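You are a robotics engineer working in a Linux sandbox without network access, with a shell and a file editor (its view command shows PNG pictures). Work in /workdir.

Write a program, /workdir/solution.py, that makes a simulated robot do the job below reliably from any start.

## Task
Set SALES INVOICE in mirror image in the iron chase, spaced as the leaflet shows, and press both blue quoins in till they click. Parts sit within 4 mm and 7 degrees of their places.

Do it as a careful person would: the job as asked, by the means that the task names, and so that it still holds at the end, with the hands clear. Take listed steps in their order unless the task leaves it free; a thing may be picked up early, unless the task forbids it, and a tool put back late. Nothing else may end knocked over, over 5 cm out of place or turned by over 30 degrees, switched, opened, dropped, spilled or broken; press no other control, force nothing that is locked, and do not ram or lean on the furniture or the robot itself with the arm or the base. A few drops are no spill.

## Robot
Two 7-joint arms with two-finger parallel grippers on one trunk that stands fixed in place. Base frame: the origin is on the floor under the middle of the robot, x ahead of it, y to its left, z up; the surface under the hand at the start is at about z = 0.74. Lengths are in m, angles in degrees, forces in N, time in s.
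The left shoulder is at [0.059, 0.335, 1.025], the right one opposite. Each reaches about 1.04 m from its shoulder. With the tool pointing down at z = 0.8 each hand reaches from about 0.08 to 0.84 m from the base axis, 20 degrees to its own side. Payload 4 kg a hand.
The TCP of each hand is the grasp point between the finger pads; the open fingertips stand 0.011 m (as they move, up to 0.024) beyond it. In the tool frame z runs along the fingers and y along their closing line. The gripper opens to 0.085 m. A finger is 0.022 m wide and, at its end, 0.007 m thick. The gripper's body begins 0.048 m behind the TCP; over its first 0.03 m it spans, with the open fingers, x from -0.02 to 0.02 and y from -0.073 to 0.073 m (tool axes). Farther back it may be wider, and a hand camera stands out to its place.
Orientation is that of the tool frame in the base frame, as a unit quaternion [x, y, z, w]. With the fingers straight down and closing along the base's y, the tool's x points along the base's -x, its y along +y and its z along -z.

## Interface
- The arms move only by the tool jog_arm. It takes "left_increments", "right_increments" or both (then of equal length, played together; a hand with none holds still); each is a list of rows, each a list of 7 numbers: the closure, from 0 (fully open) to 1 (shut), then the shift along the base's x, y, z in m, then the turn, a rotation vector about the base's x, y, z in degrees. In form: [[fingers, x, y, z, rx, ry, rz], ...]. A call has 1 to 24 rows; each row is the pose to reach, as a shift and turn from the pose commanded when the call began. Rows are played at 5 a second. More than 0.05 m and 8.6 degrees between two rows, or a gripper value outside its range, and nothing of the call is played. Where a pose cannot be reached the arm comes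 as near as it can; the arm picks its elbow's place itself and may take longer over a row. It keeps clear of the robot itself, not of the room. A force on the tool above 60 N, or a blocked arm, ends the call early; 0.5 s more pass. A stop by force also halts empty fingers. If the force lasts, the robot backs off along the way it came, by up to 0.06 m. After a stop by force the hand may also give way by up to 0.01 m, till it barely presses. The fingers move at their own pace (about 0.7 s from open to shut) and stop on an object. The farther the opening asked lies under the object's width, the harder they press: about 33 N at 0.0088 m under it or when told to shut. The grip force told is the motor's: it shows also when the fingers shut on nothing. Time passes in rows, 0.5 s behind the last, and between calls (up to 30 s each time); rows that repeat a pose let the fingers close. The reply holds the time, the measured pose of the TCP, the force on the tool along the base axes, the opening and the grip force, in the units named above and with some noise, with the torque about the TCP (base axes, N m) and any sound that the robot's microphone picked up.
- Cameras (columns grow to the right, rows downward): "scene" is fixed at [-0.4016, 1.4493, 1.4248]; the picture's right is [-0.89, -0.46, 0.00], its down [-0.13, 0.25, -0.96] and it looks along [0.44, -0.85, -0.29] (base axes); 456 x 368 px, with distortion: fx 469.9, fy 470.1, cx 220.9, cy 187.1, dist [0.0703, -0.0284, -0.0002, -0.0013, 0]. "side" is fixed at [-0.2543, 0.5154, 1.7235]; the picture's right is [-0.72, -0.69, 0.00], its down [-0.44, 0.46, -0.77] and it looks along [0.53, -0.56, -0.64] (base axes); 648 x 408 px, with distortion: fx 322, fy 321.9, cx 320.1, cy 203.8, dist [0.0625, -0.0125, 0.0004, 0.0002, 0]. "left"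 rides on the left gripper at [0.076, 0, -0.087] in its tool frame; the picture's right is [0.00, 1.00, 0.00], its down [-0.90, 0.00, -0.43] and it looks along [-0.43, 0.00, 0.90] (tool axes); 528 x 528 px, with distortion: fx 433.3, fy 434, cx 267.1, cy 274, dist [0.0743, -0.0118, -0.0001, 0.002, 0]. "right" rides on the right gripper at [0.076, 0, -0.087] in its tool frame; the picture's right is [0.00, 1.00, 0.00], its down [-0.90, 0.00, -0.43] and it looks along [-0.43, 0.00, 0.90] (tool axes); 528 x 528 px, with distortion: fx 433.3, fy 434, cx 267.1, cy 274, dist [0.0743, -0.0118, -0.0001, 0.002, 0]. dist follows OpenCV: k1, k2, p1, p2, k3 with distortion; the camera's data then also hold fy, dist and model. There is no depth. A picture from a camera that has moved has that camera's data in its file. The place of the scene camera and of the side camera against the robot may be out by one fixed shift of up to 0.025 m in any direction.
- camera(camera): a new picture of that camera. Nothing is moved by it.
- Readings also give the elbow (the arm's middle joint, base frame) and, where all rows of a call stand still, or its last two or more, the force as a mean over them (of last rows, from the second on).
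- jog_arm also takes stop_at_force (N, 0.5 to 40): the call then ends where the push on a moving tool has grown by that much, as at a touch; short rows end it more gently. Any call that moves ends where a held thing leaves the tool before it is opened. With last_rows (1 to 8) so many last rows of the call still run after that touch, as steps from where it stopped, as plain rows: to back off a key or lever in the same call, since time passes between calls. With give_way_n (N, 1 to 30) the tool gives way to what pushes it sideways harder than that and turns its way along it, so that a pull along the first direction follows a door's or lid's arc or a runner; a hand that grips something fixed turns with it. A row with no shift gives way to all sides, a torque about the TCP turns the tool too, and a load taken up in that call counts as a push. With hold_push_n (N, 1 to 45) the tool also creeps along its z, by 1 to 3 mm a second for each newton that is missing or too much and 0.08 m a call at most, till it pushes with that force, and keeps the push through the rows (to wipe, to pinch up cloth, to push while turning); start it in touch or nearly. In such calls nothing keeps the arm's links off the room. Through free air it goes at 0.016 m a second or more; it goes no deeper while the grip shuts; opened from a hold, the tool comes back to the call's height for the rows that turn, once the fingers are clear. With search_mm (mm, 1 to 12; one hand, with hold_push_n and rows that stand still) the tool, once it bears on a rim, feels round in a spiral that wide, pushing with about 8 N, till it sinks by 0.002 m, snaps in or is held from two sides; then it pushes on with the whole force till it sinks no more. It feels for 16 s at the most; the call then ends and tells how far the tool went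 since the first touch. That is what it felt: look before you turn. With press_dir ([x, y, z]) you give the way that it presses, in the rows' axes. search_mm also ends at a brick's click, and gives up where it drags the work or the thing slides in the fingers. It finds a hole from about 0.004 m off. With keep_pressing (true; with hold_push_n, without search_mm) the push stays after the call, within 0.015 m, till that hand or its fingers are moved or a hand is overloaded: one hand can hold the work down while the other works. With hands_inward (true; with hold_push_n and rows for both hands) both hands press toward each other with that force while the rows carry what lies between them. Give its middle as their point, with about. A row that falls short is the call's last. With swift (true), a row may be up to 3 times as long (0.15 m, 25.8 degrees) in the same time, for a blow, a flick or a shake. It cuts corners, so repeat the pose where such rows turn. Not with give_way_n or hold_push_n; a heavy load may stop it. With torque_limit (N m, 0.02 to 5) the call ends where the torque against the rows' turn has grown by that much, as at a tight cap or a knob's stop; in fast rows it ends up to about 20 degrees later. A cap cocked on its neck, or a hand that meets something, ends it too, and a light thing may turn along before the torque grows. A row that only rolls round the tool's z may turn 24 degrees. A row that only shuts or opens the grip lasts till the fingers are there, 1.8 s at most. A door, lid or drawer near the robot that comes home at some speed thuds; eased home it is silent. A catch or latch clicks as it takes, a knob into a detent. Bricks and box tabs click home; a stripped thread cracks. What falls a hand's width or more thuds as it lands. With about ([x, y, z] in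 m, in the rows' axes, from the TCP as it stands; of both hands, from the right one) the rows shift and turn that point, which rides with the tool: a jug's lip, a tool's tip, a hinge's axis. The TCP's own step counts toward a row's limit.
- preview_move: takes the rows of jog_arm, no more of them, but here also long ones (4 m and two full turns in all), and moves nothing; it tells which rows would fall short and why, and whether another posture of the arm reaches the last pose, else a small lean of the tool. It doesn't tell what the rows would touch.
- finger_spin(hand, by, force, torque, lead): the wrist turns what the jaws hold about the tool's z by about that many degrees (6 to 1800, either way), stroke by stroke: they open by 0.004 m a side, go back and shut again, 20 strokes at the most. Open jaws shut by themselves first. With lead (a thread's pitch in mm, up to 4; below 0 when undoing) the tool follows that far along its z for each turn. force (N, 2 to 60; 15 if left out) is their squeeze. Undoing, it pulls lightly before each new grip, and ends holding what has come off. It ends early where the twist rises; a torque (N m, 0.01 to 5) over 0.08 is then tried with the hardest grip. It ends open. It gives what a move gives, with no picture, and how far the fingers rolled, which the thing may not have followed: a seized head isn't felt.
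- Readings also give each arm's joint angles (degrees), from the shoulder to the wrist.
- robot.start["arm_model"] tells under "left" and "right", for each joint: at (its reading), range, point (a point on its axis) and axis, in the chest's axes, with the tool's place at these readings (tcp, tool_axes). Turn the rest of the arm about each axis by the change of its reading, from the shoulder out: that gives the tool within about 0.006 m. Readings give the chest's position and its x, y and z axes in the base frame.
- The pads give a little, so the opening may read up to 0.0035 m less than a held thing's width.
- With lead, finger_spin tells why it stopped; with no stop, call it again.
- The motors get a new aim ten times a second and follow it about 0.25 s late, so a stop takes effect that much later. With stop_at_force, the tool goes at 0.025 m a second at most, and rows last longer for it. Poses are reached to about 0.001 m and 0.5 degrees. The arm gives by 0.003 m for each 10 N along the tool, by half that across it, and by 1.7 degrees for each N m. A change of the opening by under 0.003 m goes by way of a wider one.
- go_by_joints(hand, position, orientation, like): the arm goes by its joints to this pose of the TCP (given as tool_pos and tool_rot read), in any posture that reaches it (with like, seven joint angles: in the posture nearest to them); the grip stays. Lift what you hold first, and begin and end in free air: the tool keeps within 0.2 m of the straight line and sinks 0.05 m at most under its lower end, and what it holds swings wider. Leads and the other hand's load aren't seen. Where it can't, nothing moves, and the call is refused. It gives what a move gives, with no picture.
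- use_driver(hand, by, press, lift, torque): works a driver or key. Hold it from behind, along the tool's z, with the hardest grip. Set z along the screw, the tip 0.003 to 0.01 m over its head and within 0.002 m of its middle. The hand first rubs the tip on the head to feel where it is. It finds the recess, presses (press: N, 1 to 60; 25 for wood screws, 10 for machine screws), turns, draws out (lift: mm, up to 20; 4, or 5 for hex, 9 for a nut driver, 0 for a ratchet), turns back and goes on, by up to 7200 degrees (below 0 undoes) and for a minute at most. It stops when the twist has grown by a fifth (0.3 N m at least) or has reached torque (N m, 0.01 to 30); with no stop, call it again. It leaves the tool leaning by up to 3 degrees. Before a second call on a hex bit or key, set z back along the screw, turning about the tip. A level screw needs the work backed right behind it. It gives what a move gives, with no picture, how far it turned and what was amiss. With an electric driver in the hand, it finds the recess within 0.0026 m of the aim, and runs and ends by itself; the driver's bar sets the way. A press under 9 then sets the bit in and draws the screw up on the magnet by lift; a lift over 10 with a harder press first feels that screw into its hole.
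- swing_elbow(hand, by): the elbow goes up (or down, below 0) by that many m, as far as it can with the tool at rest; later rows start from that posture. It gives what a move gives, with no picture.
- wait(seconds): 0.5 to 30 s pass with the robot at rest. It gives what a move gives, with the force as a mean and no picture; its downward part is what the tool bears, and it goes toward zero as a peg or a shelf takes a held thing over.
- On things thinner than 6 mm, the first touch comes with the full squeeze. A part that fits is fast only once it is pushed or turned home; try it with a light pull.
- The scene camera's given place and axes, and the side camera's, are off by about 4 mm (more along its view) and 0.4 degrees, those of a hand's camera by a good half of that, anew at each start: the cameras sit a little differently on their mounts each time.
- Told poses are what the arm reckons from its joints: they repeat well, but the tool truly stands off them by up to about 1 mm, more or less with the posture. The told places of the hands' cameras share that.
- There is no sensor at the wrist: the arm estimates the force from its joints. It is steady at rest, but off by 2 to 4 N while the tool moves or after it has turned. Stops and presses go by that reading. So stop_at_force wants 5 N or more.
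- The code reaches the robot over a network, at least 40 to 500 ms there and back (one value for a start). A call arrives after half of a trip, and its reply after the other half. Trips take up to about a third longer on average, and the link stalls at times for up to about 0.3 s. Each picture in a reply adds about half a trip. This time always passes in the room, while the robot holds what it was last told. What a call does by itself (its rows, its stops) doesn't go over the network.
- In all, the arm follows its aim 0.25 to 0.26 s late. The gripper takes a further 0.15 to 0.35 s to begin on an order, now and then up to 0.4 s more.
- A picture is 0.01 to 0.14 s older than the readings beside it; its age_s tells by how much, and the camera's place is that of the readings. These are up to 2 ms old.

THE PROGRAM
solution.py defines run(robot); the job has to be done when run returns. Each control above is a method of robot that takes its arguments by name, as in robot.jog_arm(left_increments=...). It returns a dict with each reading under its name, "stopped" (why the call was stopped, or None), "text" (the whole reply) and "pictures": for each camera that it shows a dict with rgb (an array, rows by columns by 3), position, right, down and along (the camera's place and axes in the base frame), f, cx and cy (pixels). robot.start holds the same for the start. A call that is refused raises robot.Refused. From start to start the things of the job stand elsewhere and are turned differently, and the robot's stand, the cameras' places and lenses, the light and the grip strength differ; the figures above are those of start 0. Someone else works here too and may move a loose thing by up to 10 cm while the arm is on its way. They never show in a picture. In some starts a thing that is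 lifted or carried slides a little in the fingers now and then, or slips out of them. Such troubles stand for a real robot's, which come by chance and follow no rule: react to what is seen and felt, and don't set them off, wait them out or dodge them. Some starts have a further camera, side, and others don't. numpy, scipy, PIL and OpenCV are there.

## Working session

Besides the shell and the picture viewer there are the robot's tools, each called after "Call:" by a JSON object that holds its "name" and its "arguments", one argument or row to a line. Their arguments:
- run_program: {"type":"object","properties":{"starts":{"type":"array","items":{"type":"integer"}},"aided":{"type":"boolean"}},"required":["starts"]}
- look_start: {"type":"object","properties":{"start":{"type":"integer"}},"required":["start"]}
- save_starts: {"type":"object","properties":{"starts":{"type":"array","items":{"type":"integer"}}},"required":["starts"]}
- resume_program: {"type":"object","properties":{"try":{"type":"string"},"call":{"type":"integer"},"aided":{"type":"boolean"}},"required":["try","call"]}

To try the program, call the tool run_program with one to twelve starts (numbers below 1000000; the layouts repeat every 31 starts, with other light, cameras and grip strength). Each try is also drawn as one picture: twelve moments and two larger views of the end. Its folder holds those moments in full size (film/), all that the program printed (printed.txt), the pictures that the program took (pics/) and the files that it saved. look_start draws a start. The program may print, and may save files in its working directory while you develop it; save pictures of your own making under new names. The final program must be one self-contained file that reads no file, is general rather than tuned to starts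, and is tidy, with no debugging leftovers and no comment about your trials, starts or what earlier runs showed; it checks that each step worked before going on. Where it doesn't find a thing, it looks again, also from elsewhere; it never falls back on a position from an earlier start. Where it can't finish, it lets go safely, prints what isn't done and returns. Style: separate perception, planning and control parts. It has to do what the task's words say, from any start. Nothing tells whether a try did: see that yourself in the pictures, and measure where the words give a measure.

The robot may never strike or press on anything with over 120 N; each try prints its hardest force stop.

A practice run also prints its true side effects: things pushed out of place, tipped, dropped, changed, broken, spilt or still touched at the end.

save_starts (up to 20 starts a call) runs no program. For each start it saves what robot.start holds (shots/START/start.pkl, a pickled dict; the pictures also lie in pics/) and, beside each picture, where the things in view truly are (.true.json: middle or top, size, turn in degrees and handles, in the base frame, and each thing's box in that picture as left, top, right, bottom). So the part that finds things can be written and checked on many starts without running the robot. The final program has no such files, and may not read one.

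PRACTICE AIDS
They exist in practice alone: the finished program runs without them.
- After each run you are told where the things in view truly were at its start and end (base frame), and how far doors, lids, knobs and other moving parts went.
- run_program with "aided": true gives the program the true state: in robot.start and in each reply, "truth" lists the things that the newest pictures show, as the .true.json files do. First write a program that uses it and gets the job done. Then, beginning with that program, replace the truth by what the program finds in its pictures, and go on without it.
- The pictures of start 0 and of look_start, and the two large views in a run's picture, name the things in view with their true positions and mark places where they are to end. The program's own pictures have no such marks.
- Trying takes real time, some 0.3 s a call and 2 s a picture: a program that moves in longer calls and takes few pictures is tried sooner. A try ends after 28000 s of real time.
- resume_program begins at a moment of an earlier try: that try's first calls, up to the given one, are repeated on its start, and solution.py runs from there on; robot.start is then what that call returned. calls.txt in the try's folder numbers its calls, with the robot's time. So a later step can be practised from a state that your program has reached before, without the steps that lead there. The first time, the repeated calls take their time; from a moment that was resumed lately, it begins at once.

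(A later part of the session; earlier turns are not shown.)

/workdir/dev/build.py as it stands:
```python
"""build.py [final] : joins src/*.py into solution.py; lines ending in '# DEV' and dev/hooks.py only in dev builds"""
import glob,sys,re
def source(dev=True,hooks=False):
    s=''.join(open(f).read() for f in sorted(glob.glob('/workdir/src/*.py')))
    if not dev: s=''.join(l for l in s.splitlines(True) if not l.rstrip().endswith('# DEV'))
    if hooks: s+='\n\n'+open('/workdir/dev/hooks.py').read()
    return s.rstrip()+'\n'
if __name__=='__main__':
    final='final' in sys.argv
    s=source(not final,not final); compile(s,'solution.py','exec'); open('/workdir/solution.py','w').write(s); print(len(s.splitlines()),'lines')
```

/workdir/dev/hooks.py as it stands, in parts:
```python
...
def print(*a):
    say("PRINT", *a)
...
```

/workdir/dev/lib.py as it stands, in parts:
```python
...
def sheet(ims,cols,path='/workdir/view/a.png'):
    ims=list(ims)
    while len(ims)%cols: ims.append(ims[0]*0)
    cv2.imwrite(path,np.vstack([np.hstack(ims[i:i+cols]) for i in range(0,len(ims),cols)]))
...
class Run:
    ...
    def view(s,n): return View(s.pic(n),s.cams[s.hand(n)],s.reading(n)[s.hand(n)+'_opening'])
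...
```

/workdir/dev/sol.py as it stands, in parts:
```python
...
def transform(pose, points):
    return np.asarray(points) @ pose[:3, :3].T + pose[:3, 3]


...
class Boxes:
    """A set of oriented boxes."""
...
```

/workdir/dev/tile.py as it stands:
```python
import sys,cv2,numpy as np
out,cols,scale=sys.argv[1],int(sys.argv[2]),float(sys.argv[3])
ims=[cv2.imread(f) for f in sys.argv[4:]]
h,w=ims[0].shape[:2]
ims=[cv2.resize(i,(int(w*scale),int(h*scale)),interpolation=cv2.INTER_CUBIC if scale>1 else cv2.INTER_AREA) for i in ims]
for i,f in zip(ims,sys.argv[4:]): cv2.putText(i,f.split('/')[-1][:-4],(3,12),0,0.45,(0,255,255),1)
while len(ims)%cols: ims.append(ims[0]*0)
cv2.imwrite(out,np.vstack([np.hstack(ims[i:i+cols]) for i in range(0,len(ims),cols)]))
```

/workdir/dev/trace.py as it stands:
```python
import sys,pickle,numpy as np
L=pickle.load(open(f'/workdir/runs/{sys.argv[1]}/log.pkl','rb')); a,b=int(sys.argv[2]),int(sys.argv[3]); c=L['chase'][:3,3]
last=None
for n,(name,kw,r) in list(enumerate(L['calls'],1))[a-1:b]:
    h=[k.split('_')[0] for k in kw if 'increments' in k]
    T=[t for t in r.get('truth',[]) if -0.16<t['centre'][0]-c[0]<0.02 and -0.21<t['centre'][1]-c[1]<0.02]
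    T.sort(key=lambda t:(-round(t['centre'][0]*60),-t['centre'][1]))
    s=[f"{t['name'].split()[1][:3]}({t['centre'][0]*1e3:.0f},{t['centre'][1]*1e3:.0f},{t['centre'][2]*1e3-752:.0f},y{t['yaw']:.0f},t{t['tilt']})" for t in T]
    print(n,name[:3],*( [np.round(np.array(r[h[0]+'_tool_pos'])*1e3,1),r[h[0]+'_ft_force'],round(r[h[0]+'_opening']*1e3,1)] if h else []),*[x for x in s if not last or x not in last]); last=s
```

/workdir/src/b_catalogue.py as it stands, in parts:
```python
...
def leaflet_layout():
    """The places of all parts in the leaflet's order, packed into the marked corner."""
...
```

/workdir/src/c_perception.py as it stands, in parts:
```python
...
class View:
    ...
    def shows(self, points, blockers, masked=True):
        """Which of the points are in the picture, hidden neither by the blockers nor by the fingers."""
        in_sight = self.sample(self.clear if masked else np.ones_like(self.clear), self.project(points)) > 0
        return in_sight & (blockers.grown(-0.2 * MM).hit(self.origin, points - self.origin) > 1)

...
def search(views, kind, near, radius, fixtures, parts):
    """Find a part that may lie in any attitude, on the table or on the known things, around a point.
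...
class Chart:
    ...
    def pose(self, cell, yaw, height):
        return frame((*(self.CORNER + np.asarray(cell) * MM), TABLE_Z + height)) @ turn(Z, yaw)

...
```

```bash
cd /workdir; cp -r src src_010; cat > dev/sum.py <<'E'
"""one line per transfer"""
import sys,re
for r in sys.argv[1:]:
    print('#',r); cur=None; out=''
    for l in open(f'/workdir/runs/{r}/log.txt'):
        w=l.split(); l=re.sub(r'\s+',' ',l).replace('[ ','[').replace(' ]',']').strip()
        if not w: continue
        if w[0]=='==': print(out); cur=w[1]; out=f"{cur} {re.search(r'== [0-9]+ (.*) final',l)[1][-12:]} {'' if 'final=True' in l else 'STAGE'} c{re.search(r'call ([0-9]+)',l)[1]} w{re.search(r' w ([0-9]+)',l)[1]}"; first=True
        elif w[0]=='held': out+=' H'+l[l.index('['):]
        elif w[0]=='aside': out+=' h'+w[-2]
        elif w[0]=='down' and w[2]=='False': out+=' STOP'+w[1]+l[l.index('['):l.index(']')+1]
        elif w[0]=='meas' and (w[2]==cur and first or float(w[-2])<0.7 and w[-1]!='None'): out+=' M'+(w[1]+':'+w[2] if w[2]!=cur or not first else '')+l[l.index('['):]; first=first and w[2]!=cur
        elif w[0] in('PRINT','search','drag','press','MISCHIEF'): out+='\n      '+l
    print(out)
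E
python dev/sum.py 010_start0 010_start12 | cut -c1-220
```

```text
# 010_start0

0  stick right  c26 w16 H[-0.6 0. 0.2 0.2] 1.0 h4.8 M[0.9 -3.1] 1.5 1.0 1.0
      drag 44 [4.6 2.3 0.2] by [5.1 2.9 0.] [-5.1, -0.7, 6.1] lean [0. 0. -0.]
1 spacer right  c50 w18 H[0.4 0.2 0.4 0.1] 1.0 h6.8 M[0.8 -0.3] 0.6 0.97 1.0
2 tter S right  c66 w22 H[0.1 -0. 0.5 0.3] 0.97 h6.0 M[2. -0.6] 0.0 0.8 0.87
3 tter E right  c81 w19 H[0.2 0.1 -1.3 -0.5] 0.8 h12.2 M[0.8 -1.7] 0.2 0.76 0.76
4 etter L left  c98 w18 H[-0.3 0. 0.3 -1.2] 0.85 h11.0 M[2.3 -3.2] 0.1 0.79 0.82
      drag 117 [5.6 3.8 0.2] by [5.2 4.3 -0.] [-3.6, -4.5, 8.4] lean [-0. -0. 0.]
5 etter A left  c124 w26 H[0.2 0.1 -1.1 -0.9] 0.88 h13.2 M[1.3 -0.7] 0.6 0.89 0.89
6 tter S right  c140 w22 H[-0.1 -0.1 -0.2 0.1] 0.94 h11.2 M[2.4 -0.6] 0.2 0.77 0.88
7 spacer right  c155 w18 H[-0.3 0.1 -0. -0.2] 0.98 h13.2 M[0.6 -1.5] 0.0 0.95 1.0
8 s rule right  c170 w12 H[0.3 0.1 -0.8 0.1] 0.94 h14.0 M[1.2 -0.3] 0.1 0.61 0.69
      drag 190 [7.2 2.9 0.2] by [7.2 2.6 -0.] [-1.9, -0.7, 4.4] lean [0. -0. 0.]
      drag 199 [6. 2.4 0.4] by [6.4 2.4 -0.] [-3.9, -1.4, 6.2] lean [0. -0. 0.]
      drag 208 [5.6 2. -0.1] by [5.3 2. -0.] [-3.7, -0.4, 5.6] lean [0. -0. 0.]
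9 etter E left  c215 w19 H[-0.2 -0. -0.7 -0.5] 0.89 h3.5 M228:4[0.4 -0.] 0.1 0.62 0.98 M[2.1 -1.2] 0.2 0.81 0.92
10 etter C left  c232 w34 H[2.1 0. -2.9 -0.] 0.96 h18.2 M[1.5 -1.3] 1.7 0.55 0.55 M247:10[1. -0.6] 1.4 0.45 0.55 M250:10[1.2 -2.2] 4.4 0.55 0.56 M252:10[0. -0.8] 1.1 0.46 0.47
      PRINT Setback: the letter C doesn't stand in its place
      search 254 letter C 1 [625.3 -21.2 767.1] [0.18, -0.15, 0.97] 1.2
      search 257 letter C 2 [626.2 -19.8 763.6] [0.0, 0.0, 1.0] 1.32
      search 259 letter C 3 [626.1 -19.7 763.6] [0.0, 0.0, 1.0] 1.38 M261:9[-0.3 -1.3] 0.2 0.63 0.9
      drag 266 [7.4 0.1 0.4] by [8.8 3.3 0.] [-6.3, 1.2, 7.3] lean [-0. -0. 0.]
11 etter I left  c273 w13 H[-0.7 0.1 -0.3 -5.] 0.88 h11.8 M287:2[0.6 0.2] 0.2 0.58 0.81 M287:8[0.6 -0.] 0.1 0.61 1.0 M[3.4 -2.] 3.1 0.67 0.73
      drag 292 [3.9 2.3 0.2] by [4. 5.4 -0.] [-0.4, -2.3, 6.9] lean [0. 0. -0.] M296:11[2.4 -0.9] 3.3 0.69 0.93
12 etter O left  c298 w24 H[0.3 0.1 -0.8 -1.4] 0.85 h13.2 M311:10[0.1 -1.3] 1.1 0.63 0.83 M311:11[1.4 0.3] 1.0 0.62 0.85 M[1. -1.5] 1.3 0.78 0.9
13 etter V left  c313 w25 H[-0.2 0.1 -1.7 -0.4] 0.91 h12.8 M[1.3 -0.7] 0.6 0.91 0.91
14 etter N left  c329 w28 H[0.2 -0.2 -2. -0.6] 0.86 h13.8 M[1.6 -1.3] 0.5 0.65 0.98
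15 etter I left  c344 w13 H[-0.4 0.1 1.4 10.8] 0.83 h10.5 M357:13[0.9 0.2] 0.6 0.68 0.88 M[0.4 -3.6] 1.0 0.68 0.86
      drag 363 [5.3 1. -0.4] by [5.6 2.4 -0.] [-3.2, -2.1, 7.7] lean [2. -5. 0.]
16  stick right STAGE c369 w16 H[-0.6 1.1 2.3 -0.5] 0.34 STOP376[0.2 0.4 4.]
16  stick right  c381 w16 H[-0.3 -0. -1.9 0.2] 1.0 h15.8 M394:12[0.2 -0.3] 0.3 0.63 0.86 M[1.2 -0.2] 0.2 0.53 0.77 M396:16[1.1 -3.3] 2.0 0.53 1.0 M398:16[1. -1.3] 0.0 0.61 0.96
      drag 405 [7.9 2.4 0.8] by [8.5 2.3 0.] [-6.2, -3.8, 7.3] lean [0. -0. 0.]
17  stick right  c411 w16 H[-0.1 -0. -0.5 0.9] 1.0 h14.0 M424:16[-0.5 -1.2] 0.0 0.69 1.0 M[-0.9 -1.7] 0.6 0.38 0.62 M426:17[-0.3 -1.4] 1.8 0.41 0.81
      drag 433 [3.2 7. 1.3] by [3.7 8.5 0.] [-4.6, -4.6, 7.1] lean [0. -0. 0.]
18  quoin right  c439 w18 H[-0.2 0. 0. -1.] 0.93 h7.5 M[0.8 -0.4] 0.1 0.9 0.98
      drag 455 [2.2 2.6 1.] by [2.3 5.3 0.] [-3.6, -5.1, 9.1] lean [-0. -0. 0.]
19  quoin right  c461 w18 H[-0.1 0.1 -0.5 -0.3] 0.99 h7.8 M471:17[1.3 -1.2] 0.4 0.69 1.0 M[0.4 -0.5] 0.1 0.96 0.96
      press 475 [0.5 0.3 1.] [-1.3, -0.1, 0.9] lean [0. 0. -0.] M478:2[-0.3 -0.2] 0.0 0.59 0.81 M478:3[-0.3 -0.1] 0.2 0.56 0.86 M478:4[0.9 -0.] 0.2 0.64 0.79 M478:5[1.2 -0.] 0.4 0.67 0.81 M478:6[0.2 -0.1] 0.1 0.64 0.85 M
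      press 487 [-0.3 0.5 1.4] [-0.1, 0.7, 0.6] lean [0. -0. 0.] M490:8[0.4 1.1] 0.2 0.6 1.0 M490:14[0.3 -0.5] 0.5 0.68 0.91 M490:15[2.7 -0.5] 0.2 0.65 0.71 M492:4[-0.4 0.2] 0.5 0.65 0.87
# 010_start12

0  stick right  c26 w16 H[5.5 -0.1 1.2 3.] 0.94 h7.5 M[0.8 -1.] 0.2 0.92 1.0
1 spacer right  c41 w18 H[-1.1 -0.1 0.3 0.1] 0.97 h5.8 M[1.2 -1.3] 0.3 0.85 1.0
2 etter S left  c57 w22 H[-0.5 0.2 0.4 -1.2] 0.79 h7.2 M[2.3 -1.2] 0.2 0.81 0.81
3 tter E right  c73 w19 H[-0.9 0. -0.1 -1.4] 0.83 h11.5 M[2.8 -1.8] 0.6 0.8 0.8
      drag 91 [4.2 3.7 0.2] by [3.8 4.8 -0.] [-0.9, -0.9, 5.3] lean [2. -5. 0.] M95:3[0.7 -0.9] 0.6 0.66 0.81
4 etter L left STAGE c100 w18 H[-0.1 0. -0.1 0.] 0.97
4 tter L right  c112 w18 H[-0.9 -0.1 -0.8 1.] 1.0 h12.5 M[0.7 -0.6] 0.7 0.8 0.82
5 etter A left  c128 w26 H[0.8 0. -1.1 -0.7] 0.94 h14.8 M[2.3 -1.4] 0.6 0.89 0.9
6 tter S right  c144 w22 H[0.1 -0. -1.4 -0.5] 0.86 h12.5 M[2.4 -0.6] 0.2 0.79 0.83
7 spacer right  c159 w34 H[0. -0.1 -1. -0.2] 0.91 h15.0 M172:3[-0.2 -1.6] 0.2 0.48 0.88 M172:5[0.1 -1.5] 0.1 0.55 0.89 M[1.7 -0.9] 1.4 0.77 1.0
8 s rule right  c174 w12 H[-0. -0.1 -1.4 0.3] 0.92 h14.5 M187:2[-0.1 0.2] 0.7 0.62 0.88 M[1.3 -0.9] 0.5 0.76 1.0
9 tter E right  c191 w19 H[-0.2 0. -0.4 -0.7] 0.87 h3.2 M204:2[0.2 -0.] 0.7 0.65 0.81 M[0.6 -0.7] 0.0 0.8 0.8
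10 etter C left  c207 w23 H[0.1 -0. -0.1 -0.8] 0.79 h11.5 M[0.9 -1.2] 0.7 0.76 0.76
11 tter I right  c223 w13 H[0.1 -0.1 -0.6 -0.4] 0.83 h11.5 M[0.2 -1.1] 0.1 0.65 0.76
12 tter O right  c238 w24 H[-0.7 -0.1 -0.4 0.2] 0.86 h11.5 M251:10[0.5 -1.5] 1.3 0.67 0.85 M251:11[1.6 -1.3] 0.4 0.64 0.83 M[1.9 -0.9] 0.2 0.81 0.91
13 etter V left  c254 w25 H[-1. -0. -0.2 4.9] 0.85 h11.5 M267:11[0.2 -1.5] 0.5 0.65 0.88 M[0.7 -3.6] 0.5 0.85 0.95
      drag 273 [5.8 2.5 0.] by [5.6 2.7 -0.] [-2.6, 0.2, 5.6] lean [0. -0. 0.]
14 tter N right STAGE c279 w28 H[-0.3 -0.2 -1.3 -0.4] 0.97
14 tter N right  c291 w28 H[-0.2 -0.2 -0.7 0.2] 0.89 h11.8 M[1.6 -1.4] 0.4 0.61 0.98 M306:14[1.5 -1.5] 0.1 0.63 0.98
15 etter I left  c309 w13 H[-1.7 0.3 1.6 -5.1] 0.71 h10.8 M322:13[-0.1 -1.4] 1.5 0.65 0.91 M[1.2 -2.4] 0.4 0.68 0.68
16  stick right  c325 w16 H[-0.1 -0.1 -0.6 -0.2] 0.98 h13.8 M338:14[0.5 -0.4] 0.5 0.67 0.91 M[1.5 -0.4] 0.1 0.68 1.0
17  stick right  c340 w16 H[0.1 -0.1 -1.2 0.7] 1.0 h14.5 STOP346[1.2 0.2 5.5] H[-0. -0. -0. -0.2] 1.0 h14.5 M[0.9 -1.2] 0.3 0.58 1.0 M359:17[2.8 0.3] 1.5 0.57 1.0 M362:17[1.9 0.3] 0.2 0.66 1.0
18  quoin right  c364 w18 H[-0.8 -0. 0.7 -1.2] 0.98 h6.8 M374:16[0.7 -1.2] 0.1 0.55 1.0 M[0. -0.] 0.7 0.98 0.98
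19  quoin right  c376 w18 H[-4.3 0. 2.7 -9.1] 0.87 h5.8 STOP383[0. -1.3 9.8] H[2.8 -0.1 -0.9 7.] 0.85 h6.0 STOP387[0.6 -3.8 10.3]
      PRINT Setback: the short quoin didn't go down into the chase H[0.7 0. -0.9 1.3] 0.85 M396:0[0.1 -0.3] 0.3 0.65 1.0 M396:4[-1.9 -0.3] 0.4 0.6 0.78 M396:11[0.1 -0.5] 0.1 0.69 0.82 M396:15[1.4 -0.4] 0.1 0.67 0.8 M396:
      PRINT Setback: the red side stick doesn't stand in its place
      search 404 red side stick 1 [705.4 -151.8 773.7] [0.36, -0.2, 0.91] 2.04
      search 407 red side stick 2 [706. -152.4 771.6] [-0.35, 0.09, 0.93] 1.85
      search 409 red side stick 3 [705.2 -151.1 771.5] [-0.48, 0.14, 0.86] 1.79
17  stick right STAGE c410 w16 H[-0.4 -0.3 -1.2 -0.2] 0.97 STOP416[0.6 -0.6 1.3] M421:9[-0.9 0.1] 0.1 0.57 0.86 M421:10[0.2 -0.9] 0.8 0.68 0.83 M421:11[0.1 0.3] 0.1 0.63 0.88 M421:14[0.3 0.3] 0.0 0.69 0.98
17  stick right  c425 w16 H[-0.3 -0.1 -1.4 0.3] 1.0 h14.8 M438:16[1.3 -1.3] 0.2 0.69 1.0 M[1.9 -1.2] 0.4 1.0 1.0
19  quoin right  c440 w18 H[-0.4 0. 0.3 -0.8] 0.99 h7.2 M450:7[2.1 -1.1] 0.1 0.65 1.0 M450:17[0.9 -1.4] 0.1 0.6 1.0 M[0.2 -0.5] 0.0 0.96 0.96
      press 454 [0.2 0.2 1.1] [0.4, -1.7, 2.2] lean [0. -0. 0.] M457:2[0.1 -0.6] 0.1 0.68 0.84 M457:3[-0.1 -0.8] 0.2 0.56 0.89 M457:9[0.4 -0.8] 0.7 0.67 0.89 M457:14[-0.1 -0.6] 0.5 0.67 0.89 M457:15[1. -0.6] 0.1 0.62 0.8
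      press 466 [0.5 -0.6 1.3] [1.2, -1.0, 2.9] lean [-0. -0. 0.] M469:15[0.5 -0.3] 1.5 0.67 0.79 M469:16[-0.5 -1.] 0.2 0.55 1.0 M469:17[0.6 -0.8] 0.3 0.61 1.0 M471:16[-0.5 -1.] 0.1 0.56 1.0 M471:17[0.4 -0.9] 0.0 0.62 1.
```

View /workdir/runs/010_start2/film.png

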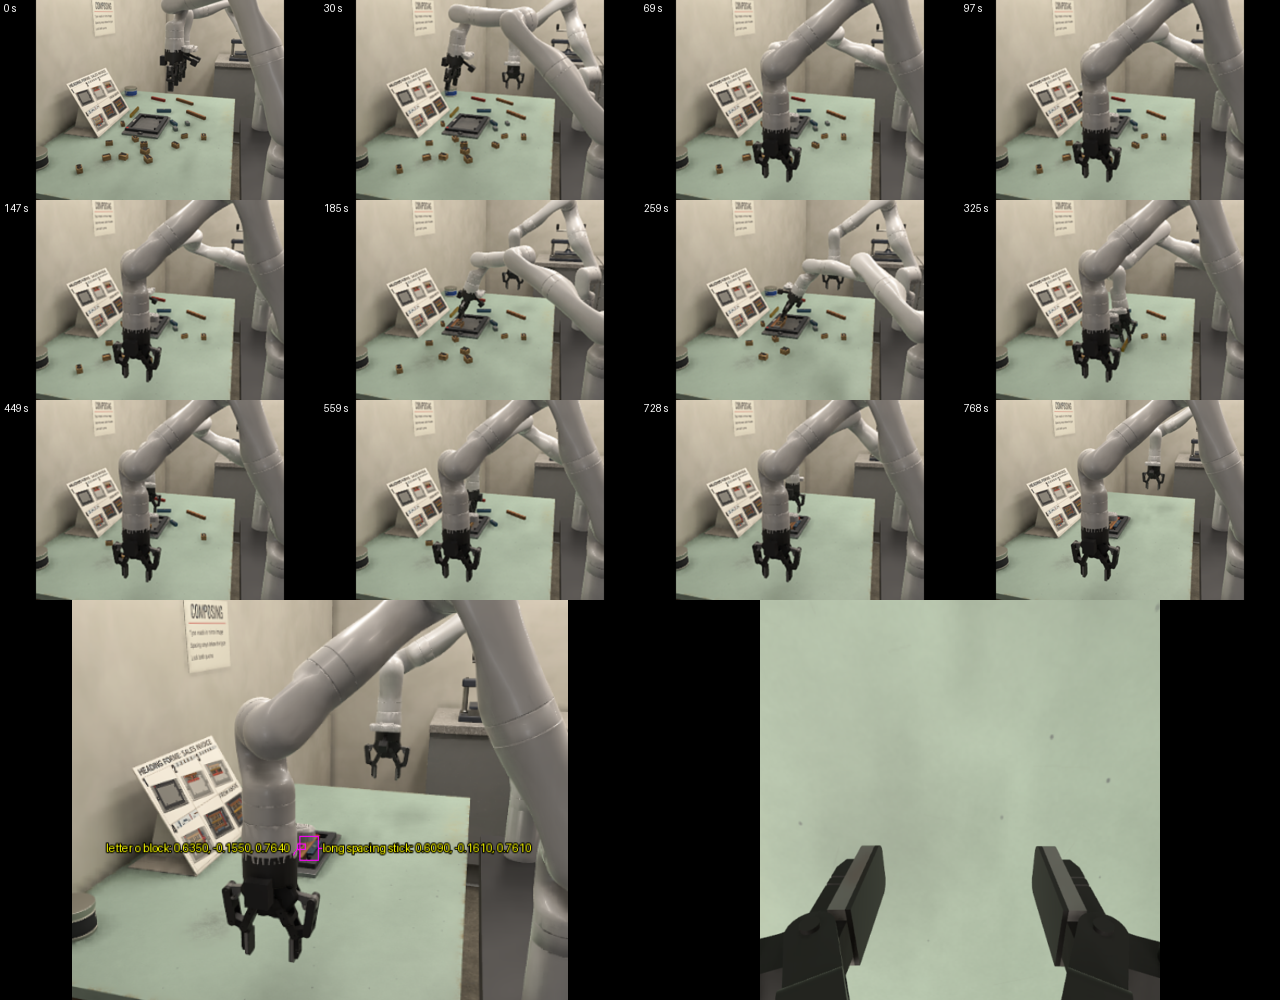

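```bash
cd /workdir; cat > dev/last.py <<'E'
"""rectified last view of the chase for each run"""
from lib import *
ims=[]
for d in sorted(sum((glob.glob(f'/workdir/runs/{a}*') for a in sys.argv[1:]),[])):
    name=os.path.basename(d); r=Run(name); N=[k for k,c in enumerate(r.L['calls'],1) if c[0]=='camera'][-2:]; c=r.L['chase']
    P=transform(c,np.array([s.pose[:3,3] for s in leaflet_layout()]+[(0,0,0),(.186,0,0),(0,-.135,0),(.186,-.135,0)]))
    v=max((r.view(n) for n in N[::-1]),key=lambda v:v.shows(P,Boxes()).sum())
    M=v.matrix@c@np.array([[.0005,0,-.025],[0,-.0005,.025],[0,0,.021],[0,0,1]])
    im=cv2.warpPerspective(np.clip(v.rgb[...,::-1],0,255).astype('uint8'),M,(472,372),flags=cv2.INTER_CUBIC|cv2.WARP_INVERSE_MAP); cv2.putText(im,name,(4,14),0,0.5,(0,255,255)); ims.append(im)
sheet(ims,min(4,len(ims)))
E
cd dev; python last.py 010
```

```text
(no output)
```

View /workdir/view/a.png

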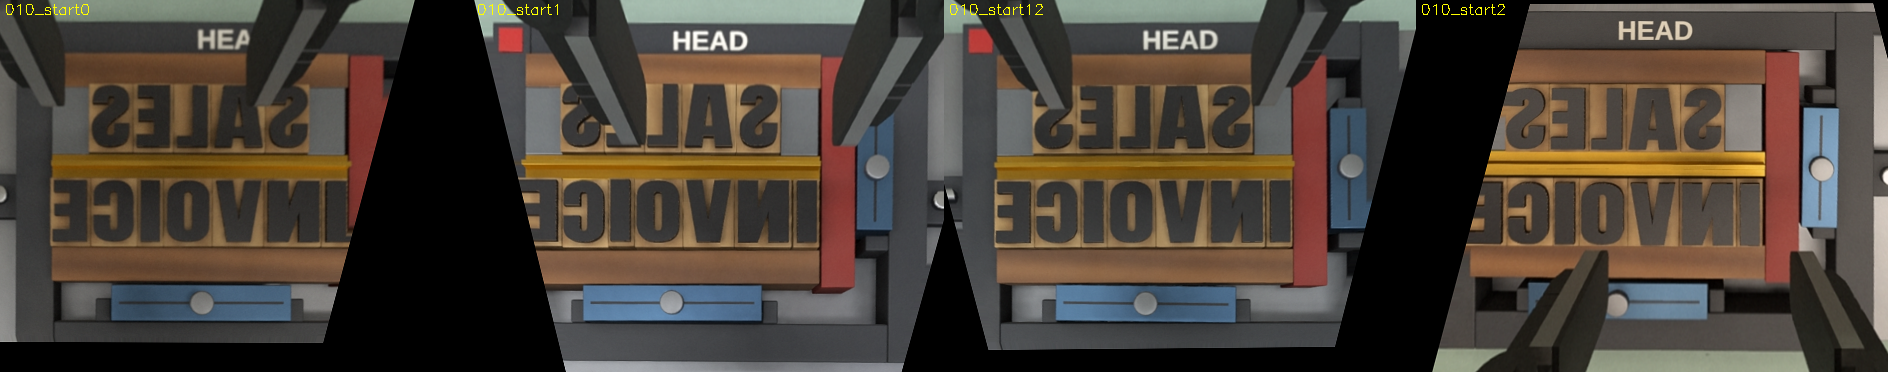

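```bash
cd /workdir; python dev/sum.py 010_start1 010_start2 | cut -c1-150 | sed -E 's/ M[0-9]+:[0-9]+\[[^]]*\] [0-9.]+ [0-9.]+ [0-9.]+//g'; python dev/trace.py 010_start0 386 393 | tail -7| cut -c1-260;  python dev/trace.py 010_start0 237 244 | tail -7| cut -c1-260; python dev/trace.py 010_start0 31 38 | tail -7| cut -c1-260; grep -h pressed runs/010_start0/log.txt | tr -s ' ' | tr '\n' ';'
```

```text
# 010_start1

0  stick right  c26 w16 H[-0.3 -0.1 1.5 -0.6] 0.89 h3.5 M[1.9 -1.9] 0.2 1.0 1.0
1 spacer right  c41 w18 H[0.3 0. 0.2 -0.3] 1.0 h4.8 M[0.5 -0.1] 0.4 0.98 1.0
2 tter S right  c58 w22 H[-1.1 -0.1 0.7 -0.8] 0.97 h5.8 M[2.1 0.1] 0.5 0.81 0.89
3 tter E right  c73 w19 H[0.2 0. -0.5 -1.2] 0.86 h11.8 M[1.3 -0.6] 0.1 0.84 0.84
4 etter L left  c89 w18 H[0.4 -0.1 -0.3 0.4] 0.94 h11.8 M[1.7 -1.8] 0.3 0.76 0.99
5 etter A left  c108 w26 H[-0.4 -0.1 -0.6 -2.2] 0.94 h13.2 M[1.3 -0.9] 0.0 0.86 0.93
6 tter S right  c124 w22 H[-0.2 -0. -0.2 -0.8] 0.88 h11.2 M[2.2 -2.6] 2.6 0.85 0.85
      drag 142 [4.7 2.9 -0.2] by [4.6 4.2 -0.] [-2.1, -1.6, 7.3] lean [-0. -0. 0.]
7 spacer right  c149 w18 H[-0.1 -0. 0.6 -1.] 1.0 h12.8 M[2.3 -1.4] 0.7 0.85 1.0
8 s rule right  c164 w12
      PRINT Setback: the brass rule slipped out of the fingers
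      search 171 brass rule 1 [433.6 -82.4 752.3] [0.0, -0.01, 1.0] 1.77
      search 173 brass rule 2 [434.1 -83.4 752.7] [0.0, -0.01, 1.0] 1.85
      search 176 brass rule 3 [434.5 -83.6 752.3] [-0.0, 0.01, 1.0] 1.76
8 s rule right  c178 w12 H[0.7 -0. -0.1 1.] 0.94 h13.2 M[0.8 -1.8] 0.1 0.87 1.0
9 etter E left  c194 w19 H[-0.1 -0.1 -0.6 -0.3] 0.92 h3.2 M[2.7 -1.1] 0.1 0.69 0.93
10 etter C left  c209 w23 H[0.2 -0. -0.7 -0.3] 0.83 h11.8
11 etter I left  c224 w13 H[-0.9 -0.2 0.7 0.3] 0.88 h10.2 M[1.7 -0.9] 0.2 0.66 0.86
12 etter O left  c239 w24 H[0.2 -0.1 -0.8 -3.2] 0.84 h12.5 M[1.1 -2.2] 0.1 0.78 0.78
13 etter V left  c254 w25 H[-0. -0. -0.6 -0.7] 0.85 h11.8 M[1.3 -0.9] 0.3 0.9 0.9
14 etter N left  c269 w28 H[0.5 -0.1 -1.5 -0.3] 0.84 h13.2 M[1.5 -1.] 0.4 0.62 0.97
15 tter I right  c289 w13 H[-0.2 -0.2 -0.2 -1.] 0.63 h11.2 M[1.9 -1.] 0.3 0.67 0.9
16  stick right  c304 w16 H[2. -0. -1.7 0.2] 1.0 h15.0 M[1.4 -2.1] 0.5 0.7 1.0
17  stick right  c319 w16 H[1.2 -0.1 -2.2 0.6] 1.0 h15.5 M[1.5 -1.3] 0.3 0.86 1.0
18  quoin right  c334 w18 H[0. 0.1 -0.6 -0.7] 0.94 h8.0 M[-0.1 -0.] 0.0 0.98 0.98
19  quoin right  c346 w18 H[-1.1 0.1 0.7 -4.8] 0.81 h7.5 M[-0.2 0.4] 0.0 0.96 0.96
      press 362 [-0.1 -0.3 1.3] [-1.3, 1.5, 0.5] lean [0. 0. -0.] M365:3[-0.3 -0.2] 0.0 
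      press 375 [0.1 0.5 0.8] [-3.1, -2.7, 13.5] lean [0. -0. 0.] M378:14[0.6 -0.7] 0.4 
# 010_start2

0  stick right  c26 w16 H[0.7 0.1 0.3 -0.6] 0.93 h4.8 M[1.3 -1.4] 0.0 0.96 1.0
1 spacer right  c41 w18 H[0.1 0.1 0.6 -0.3] 0.98 h4.5 M[1. -0.9] 0.7 0.86 1.0
2 tter S right  c56 w22 H[0.1 0.1 0.2 -0.9] 0.81 h6.5 M[1.3 -1.1] 0.2 0.83 0.83
3 tter E right  c73 w19 H[0.3 0.1 -0.5 -0.6] 0.85 h11.5 M[1.5 -2.2] 0.3 0.77 0.79
4 etter L left  c89 w18 H[0.6 0.1 0.2 0.2] 0.84 h13.0 M[0.6 -1.1] 0.1 0.83 0.87
5 tter A right  c105 w26 H[0.4 0.1 -0.3 -1.3] 0.89 h11.5 M[2. -3.7] 0.0 0.87 0.87
      drag 123 [5.9 3.1 -0.3] by [5.7 4. -0.] [-2.8, -3.2, 6.7] lean [0. -0. 0.]
6 etter S left  c130 w22 H[0.4 -0. 0.2 0.2] 0.95 h14.5 M[2.8 -0.9] 0.8 0.83 0.94
7 spacer right  c146 w18 H[0.2 0.1 0.5 -0.2] 1.0 h12.8 M[1.3 -1.8] 0.2 0.96 1.0
8 s rule right STAGE c161 w12 H[0.2 1.2 1.6 0.] 0.69
8 s rule right  c173 w12 H[0.2 -0.2 1.8 -1.8] 0.82 h11.8 M[1.2 -2.1] 0.5 0.66 1.0
9 tter E right  c188 w34 H[-0.5 0.1 0.3 -0.5] 0.8 h12.2 M[0.9 -1.5] 0.7 0.82 0.9
10 tter C right  c203 w23 H[0.4 0.1 -0.4 -1.3] 0.91 h11.8 M[1.4 -0.9] 0.2 0.67 0.83
11 tter I right  c218 w13 H[0.5 0.2 -1.1 -2.2] 0.83 h12.2 M[-0.2 -3.6] 0.9 0.54 0.74 M
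      drag 243 [5.1 2.6 -0.1] by [5.5 3.2 -0.] [-4.4, -3.1, 7.0] lean [0. -0. 0.]
12 tter O right  c251 w24 H[0.2 0. 0. -3.2] 0.86 h11.5 M[1.1 -1.3] 0.9 0.79 0.79
13 etter V left  c269 w25 H[0.2 -0. -0.1 -0.4] 0.85 h13.0 M[1. -1.2] 2.0 0.81 0.93
14 tter N right  c285 w28 H[0.1 -0. -0.2 -0.7] 0.9 h11.5 M[1.7 -0.9] 0.1 0.6 0.97
15 tter I right  c304 w13 H[0.4 0.2 0.3 -0.9] 0.89 h13.2 M[0.5 -1.1] 0.0 0.66 0.88
16  stick right  c319 w16 H[-0.1 0.1 -0.9 -0.6] 1.0 h14.2 M[1.6 -1.5] 0.2 0.62 1.0
17  stick right  c336 w16 H[1.4 0. -1.1 0.3] 0.98 h14.5 M[2.1 -1.] 1.0 0.92 1.0
18  quoin right  c352 w18 H[-0.8 0. 1.5 -2.8] 0.97 h6.2 M[-0.3 -0.2] 0.1 0.97 0.97
19  quoin right  c364 w18 H[-0.3 -0.1 -1.4 -2.4] 0.9 h9.2 M[0.3 0.1] 0.8 0.96 0.96
      press 380 [-0. 0.3 0.6] [0.4, -2.2, 0.6] lean [0. 0. -0.] M383:6[0.3 -0.2] 0.5 0
      press 392 [-0.3 0.6 0.7] [1.2, 2.0, 2.2] lean [-0. -0. 0.] M395:15[0.7 -0.5] 0.2 0.
387 jog [604.5 -81.1 800.8] [2.3, 0.6, 0.8] 16.9 spa(604,-65,23,y-90,t0)
388 jog [608.1 -79.3 801. ] [0.3, -1.2, -2.3] 16.9 spa(608,-63,23,y-90,t1)
389 jog [609.8 -78.7 800.8] [-1.2, -1.9, -2.3] 16.9 e(635,3,12,y-90,t0) c(635,-19,12,y-90,t0) o(635,-55,12,y90,t0) spa(610,-63,23,y-90,t1)
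390 jog [609.  -79.5 802. ] [0.6, -1.9, -2.2] 16.9 spa(609,-63,24,y-90,t0)
391 jog [608.8 -79.2 801.7] [-0.2, -1.4, -2.4] 20.0 spa(604,-62,9,y-90,t0)
392 jog [608.6 -78.8 816.8] [-0.2, 0.0, -2.3] 20.0
393 jog [608.6 -79.2 851.5] [-0.3, -1.0, -1.5] 60.1
238 jog [627.9 -18.7 800. ] [-0.5, 0.7, -0.4] 34.1 c(629,-24,27,y-90,t0)
239 jog [632.3 -14.2 801.5] [0.3, -1.8, -2.1] 34.1 e(634,3,12,y-90,t0) c(633,-19,28,y-90,t0)
240 jog [631.8 -13.4 801.2] [-0.1, -4.5, -1.9] 34.1 e(634,3,12,y-90,t2) c(633,-18,28,y-90,t0)
241 jog [632.5 -14.  800.9] [0.0, -1.0, -1.5] 34.1 e(634,3,12,y-90,t0) c(633,-19,28,y-90,t0)
242 jog [632.4 -14.3 801. ] [1.6, -1.1, -2.3] 36.9 c(629,-20,12,y-92,t0)
243 jog [632.4 -14.1 815.6] [0.0, -3.0, -1.6] 36.9
244 jog [632.4 -13.9 851.4] [1.2, -0.5, -0.7] 60.1
32 jog [701.7 -66.8 791.8] [-0.9, 0.4, 0.6] 16.9 spa(702,-65,13,y-90,t1)
33 jog [703.8 -64.7 792.6] [1.3, -1.7, -2.5] 16.9 spa(704,-63,14,y-90,t1)
34 jog [706.1 -63.4 792.8] [-0.1, -4.5, -1.2] 16.9 spa(706,-62,14,y-90,t1)
35 jog [704.7 -63.7 793. ] [1.3, -1.7, -1.3] 16.9 spa(705,-62,14,y-90,t1)
36 jog [704.7 -63.6 793. ] [1.2, -1.1, -0.8] 20.0 spa(704,-62,9,y-89,t0)
37 jog [704.3 -63.9 808. ] [1.6, -0.6, -2.7] 20.0
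38 jog [704.8 -64.1 843.8] [1.5, -0.5, -2.7] 60.1
 pressed [-0.1 0.9 -0.2] eased [-1.4 -0.3 0.2]; pressed [-0. 1.1 -0. ] eased [-0.7 -0.8 0.5]; pressed [ 0.7 1.1 -0.4] eased [-0.1 -0.9 0.2]; pressed [-0.3 0.9 -0.7] eased [-1.3 -0.2 -0. ]; pressed [1.2 0.9 0.3] eased [-0.5 -1. 0.5]; pressed [ 0.2 0.6 -0.3] eased [-0.8 -0. -0.6]; pressed [0.3 0.2 0.3] eased [-0.3 -1.6 0.2]; pressed [0.8 1.2 1. ] eased [-1.1 -0.6 0.1]; pressed [0.2 0. 0. ] eased [ 0. -0.1 0. ]; pressed [1.2 0.8 0.1] eased [-0.3 -1.7 0.9]; pressed [0.5 1.4 0.3] eased [ 0.7 -0.6 -0.3]; pressed [ 0. 0.1 -0.8] eased [ 0.1 -0.7 -0.9]; pressed [0.8 1.3 0. ] eased [-1.2 -0.8 -0.2]; pressed [1.2 1.3 0.3] eased [-0.4 -0.8 -0. ]; pressed [ 1.3 -0.5 0.4] eased [-0.5 -0.2 0.2]; pressed [0.7 0.4 0.1] eased [-0.5 -0.1 0.1]; pressed [ 0.5 -0.6 0.2] eased [-0.8 -0.8 1.2]; pressed [-0.3 1.6 0.6] eased [ 0.2 -0.5 -0. ];
```

```bash
cd /workdir; sed -n '/call 340/,/call 364/p' runs/010_start12/log.txt | grep -v meas | cut -c1-130 | head -24; python dev/trace.py 010_start12 344 358 | tail -14 | cut -c1-200; python dev/tile.py view/a.png 3 0.55 runs/010_start12/o34[59]_held.jpg runs/010_start12/o357_set.jpg
```

```text
== 17 red side stick right final=True at [ 663.7 -479.   749.3] yaw 90.3 head -180 lean [ 0. -0.  0.] w 16.7 cost 0.0 call 340 t 7
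   down 341 True [1.2 0.3 0. ] [-26  62 -30  63  30  62  -3]
   grip d 0.0
   held 345 [ 0.1 -0.1 -1.2  0.7] 1.0
   chase 345 [-0.1 -1.1  0.   0.1] 0.86 0.06
   aside [ 5. -4.  0.] height 14.5 1
   ! 346 jog_arm stopped in row 5 (right hand): the force on the tool changed by as much as was asked; the commanded pose now lies
   down 346 False [1.2 0.2 5.5] [ -1  72 -59  47  56  81 142]
   held 349 [-0.  -0.  -0.  -0.2] 1.0
   chase 349 [ 0.2 -1.2  0.2  0.1] 0.81 0.06
   aside [ 5. -4.  0.] height 14.5 1
   down 350 True [ 0.5 -0.1  4.6] [ -1  72 -58  48  55  79 141]
   pressed [-0.1  1.2  0.7] eased [ 0.1  0.2 -0.1]
   chase 357 [ 0.6 -0.8 -0.3  0.1] 0.89 0.41
   chase 359 [ 0.4 -1.2 -0.1  0.2] 0.85 0.31
   chase 362 [-0.9  1.1  0.2  0.1] 0.86 0.44
== 18 long quoin right final=True at [ 557.6 -293.6  751.2] yaw 5.6 head 96 lean [ 0. -0.  0.] w 18.0 cost 0.0 call 364 t 763.3
345 cam
346 jog [ 704.1 -149.7  805.4] [1.5, 0.9, 0.9] 16.7
347 jog [ 703.7 -150.3  825. ] [1.5, 1.6, -0.2] 16.7
348 jog [ 706.7 -144.9  823.5] [0.4, 0.9, 1.4] 16.7
349 cam
350 jog [ 703.9 -149.9  804.6] [-2.2, -1.8, 5.0] 16.7
351 jog [ 706.2 -147.6  801.4] [-1.8, -1.3, 8.1] 16.7
352 jog [ 706.3 -146.6  800.7] [0.4, -1.4, 8.4] 16.7 s(732,-104,12,y-90,t0)
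353 jog [ 706.4 -146.4  800.6] [0.4, 1.0, 7.7] 16.7 rul(708,-62,12,y90,t0)
354 jog [ 706.2 -146.4  800.7] [0.2, 0.5, 1.2] 19.6
355 jog [ 705.3 -146.2  810.6] [0.4, 0.9, 0.1] 19.6
356 jog [ 704.7 -146.3  845.4] [1.3, -0.7, -0.1] 59.6
357 cam
358 jog [ 701.8 -113.1  846. ] [0.6, -0.3, -1.5] 59.6
```

View /workdir/view/a.png

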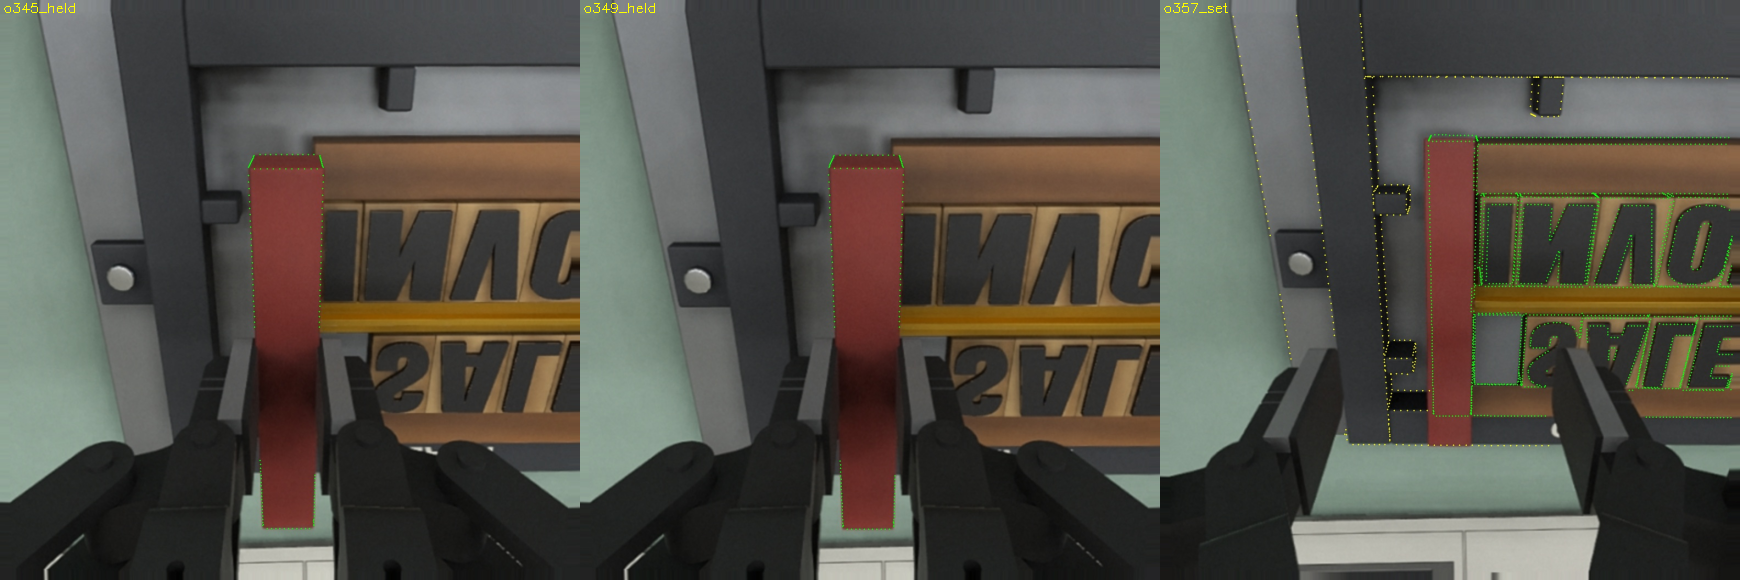

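```bash
cd /workdir; python dev/trace.py 010_start12 344 344 | cut -c1-600; python dev/trace.py 010_start12 356 440 | grep -E "spa|rul" | cut -c1-200 | tail -n +2; python dev/tile.py view/a.png 3 0.55 runs/010_start12/o40*_search.jpg runs/010_start12/o03*.jpg runs/010_start12/o338*.jpg
```

```text
344 jog [ 707.5 -145.6  824.7] [-1.1, 0.8, 0.4] 16.7 spa(757,-68,9,y-90,t0) s(732,-17,12,y-90,t0) e(732,-38,12,y-90,t0) l(732,-57,12,y-90,t0) a(732,-80,12,y-90,t0) s(732,-105,12,y-90,t0) spa(732,-126,9,y-90,t0) rul(708,-63,12,y90,t0) e(685,3,12,y-90,t0) c(685,-19,12,y-90,t0) i(685,-37,12,y-90,t0) o(685,-55,12,y90,t0) v(685,-80,12,y-90,t0) n(685,-107,12,y-90,t0) i(685,-128,12,y-90,t0) spa(659,-62,9,y90,t0)
359 cam spa(732,4,9,y90,t0)
364 cam rul(708,-62,12,y90,t0)
369 cam spa(732,4,9,y90,t0)
376 cam rul(708,-62,12,y90,t0)
383 jog [ 706.9 -166.1  807.9] [-0.5, -1.5, -0.2] 18.0 spa(757,-67,9,y-90,t0)
387 jog [ 705.9 -168.2  806.6] [-2.5, -2.0, -0.1] 18.0 spa(757,-66,9,y-90,t0)
396 cam spa(732,4,9,y90,t0)
400 cam rul(708,-62,12,y90,t0)
407 cam spa(732,4,9,y90,t0)
415 cam rul(708,-62,12,y90,t0)
421 cam spa(732,4,9,y90,t0)
425 cam rul(708,-62,12,y90,t0)
431 jog [ 703.3 -148.6  800.5] [0.2, 2.3, 0.1] 16.7 spa(757,-65,9,y-90,t0)
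432 jog [ 704.8 -146.   800.3] [0.0, -3.1, 1.1] 16.7 spa(757,-63,9,y-90,t0)
433 jog [ 705.  -145.1  800. ] [1.4, -3.2, 1.0] 16.7 spa(757,-62,9,y-90,t0)
```

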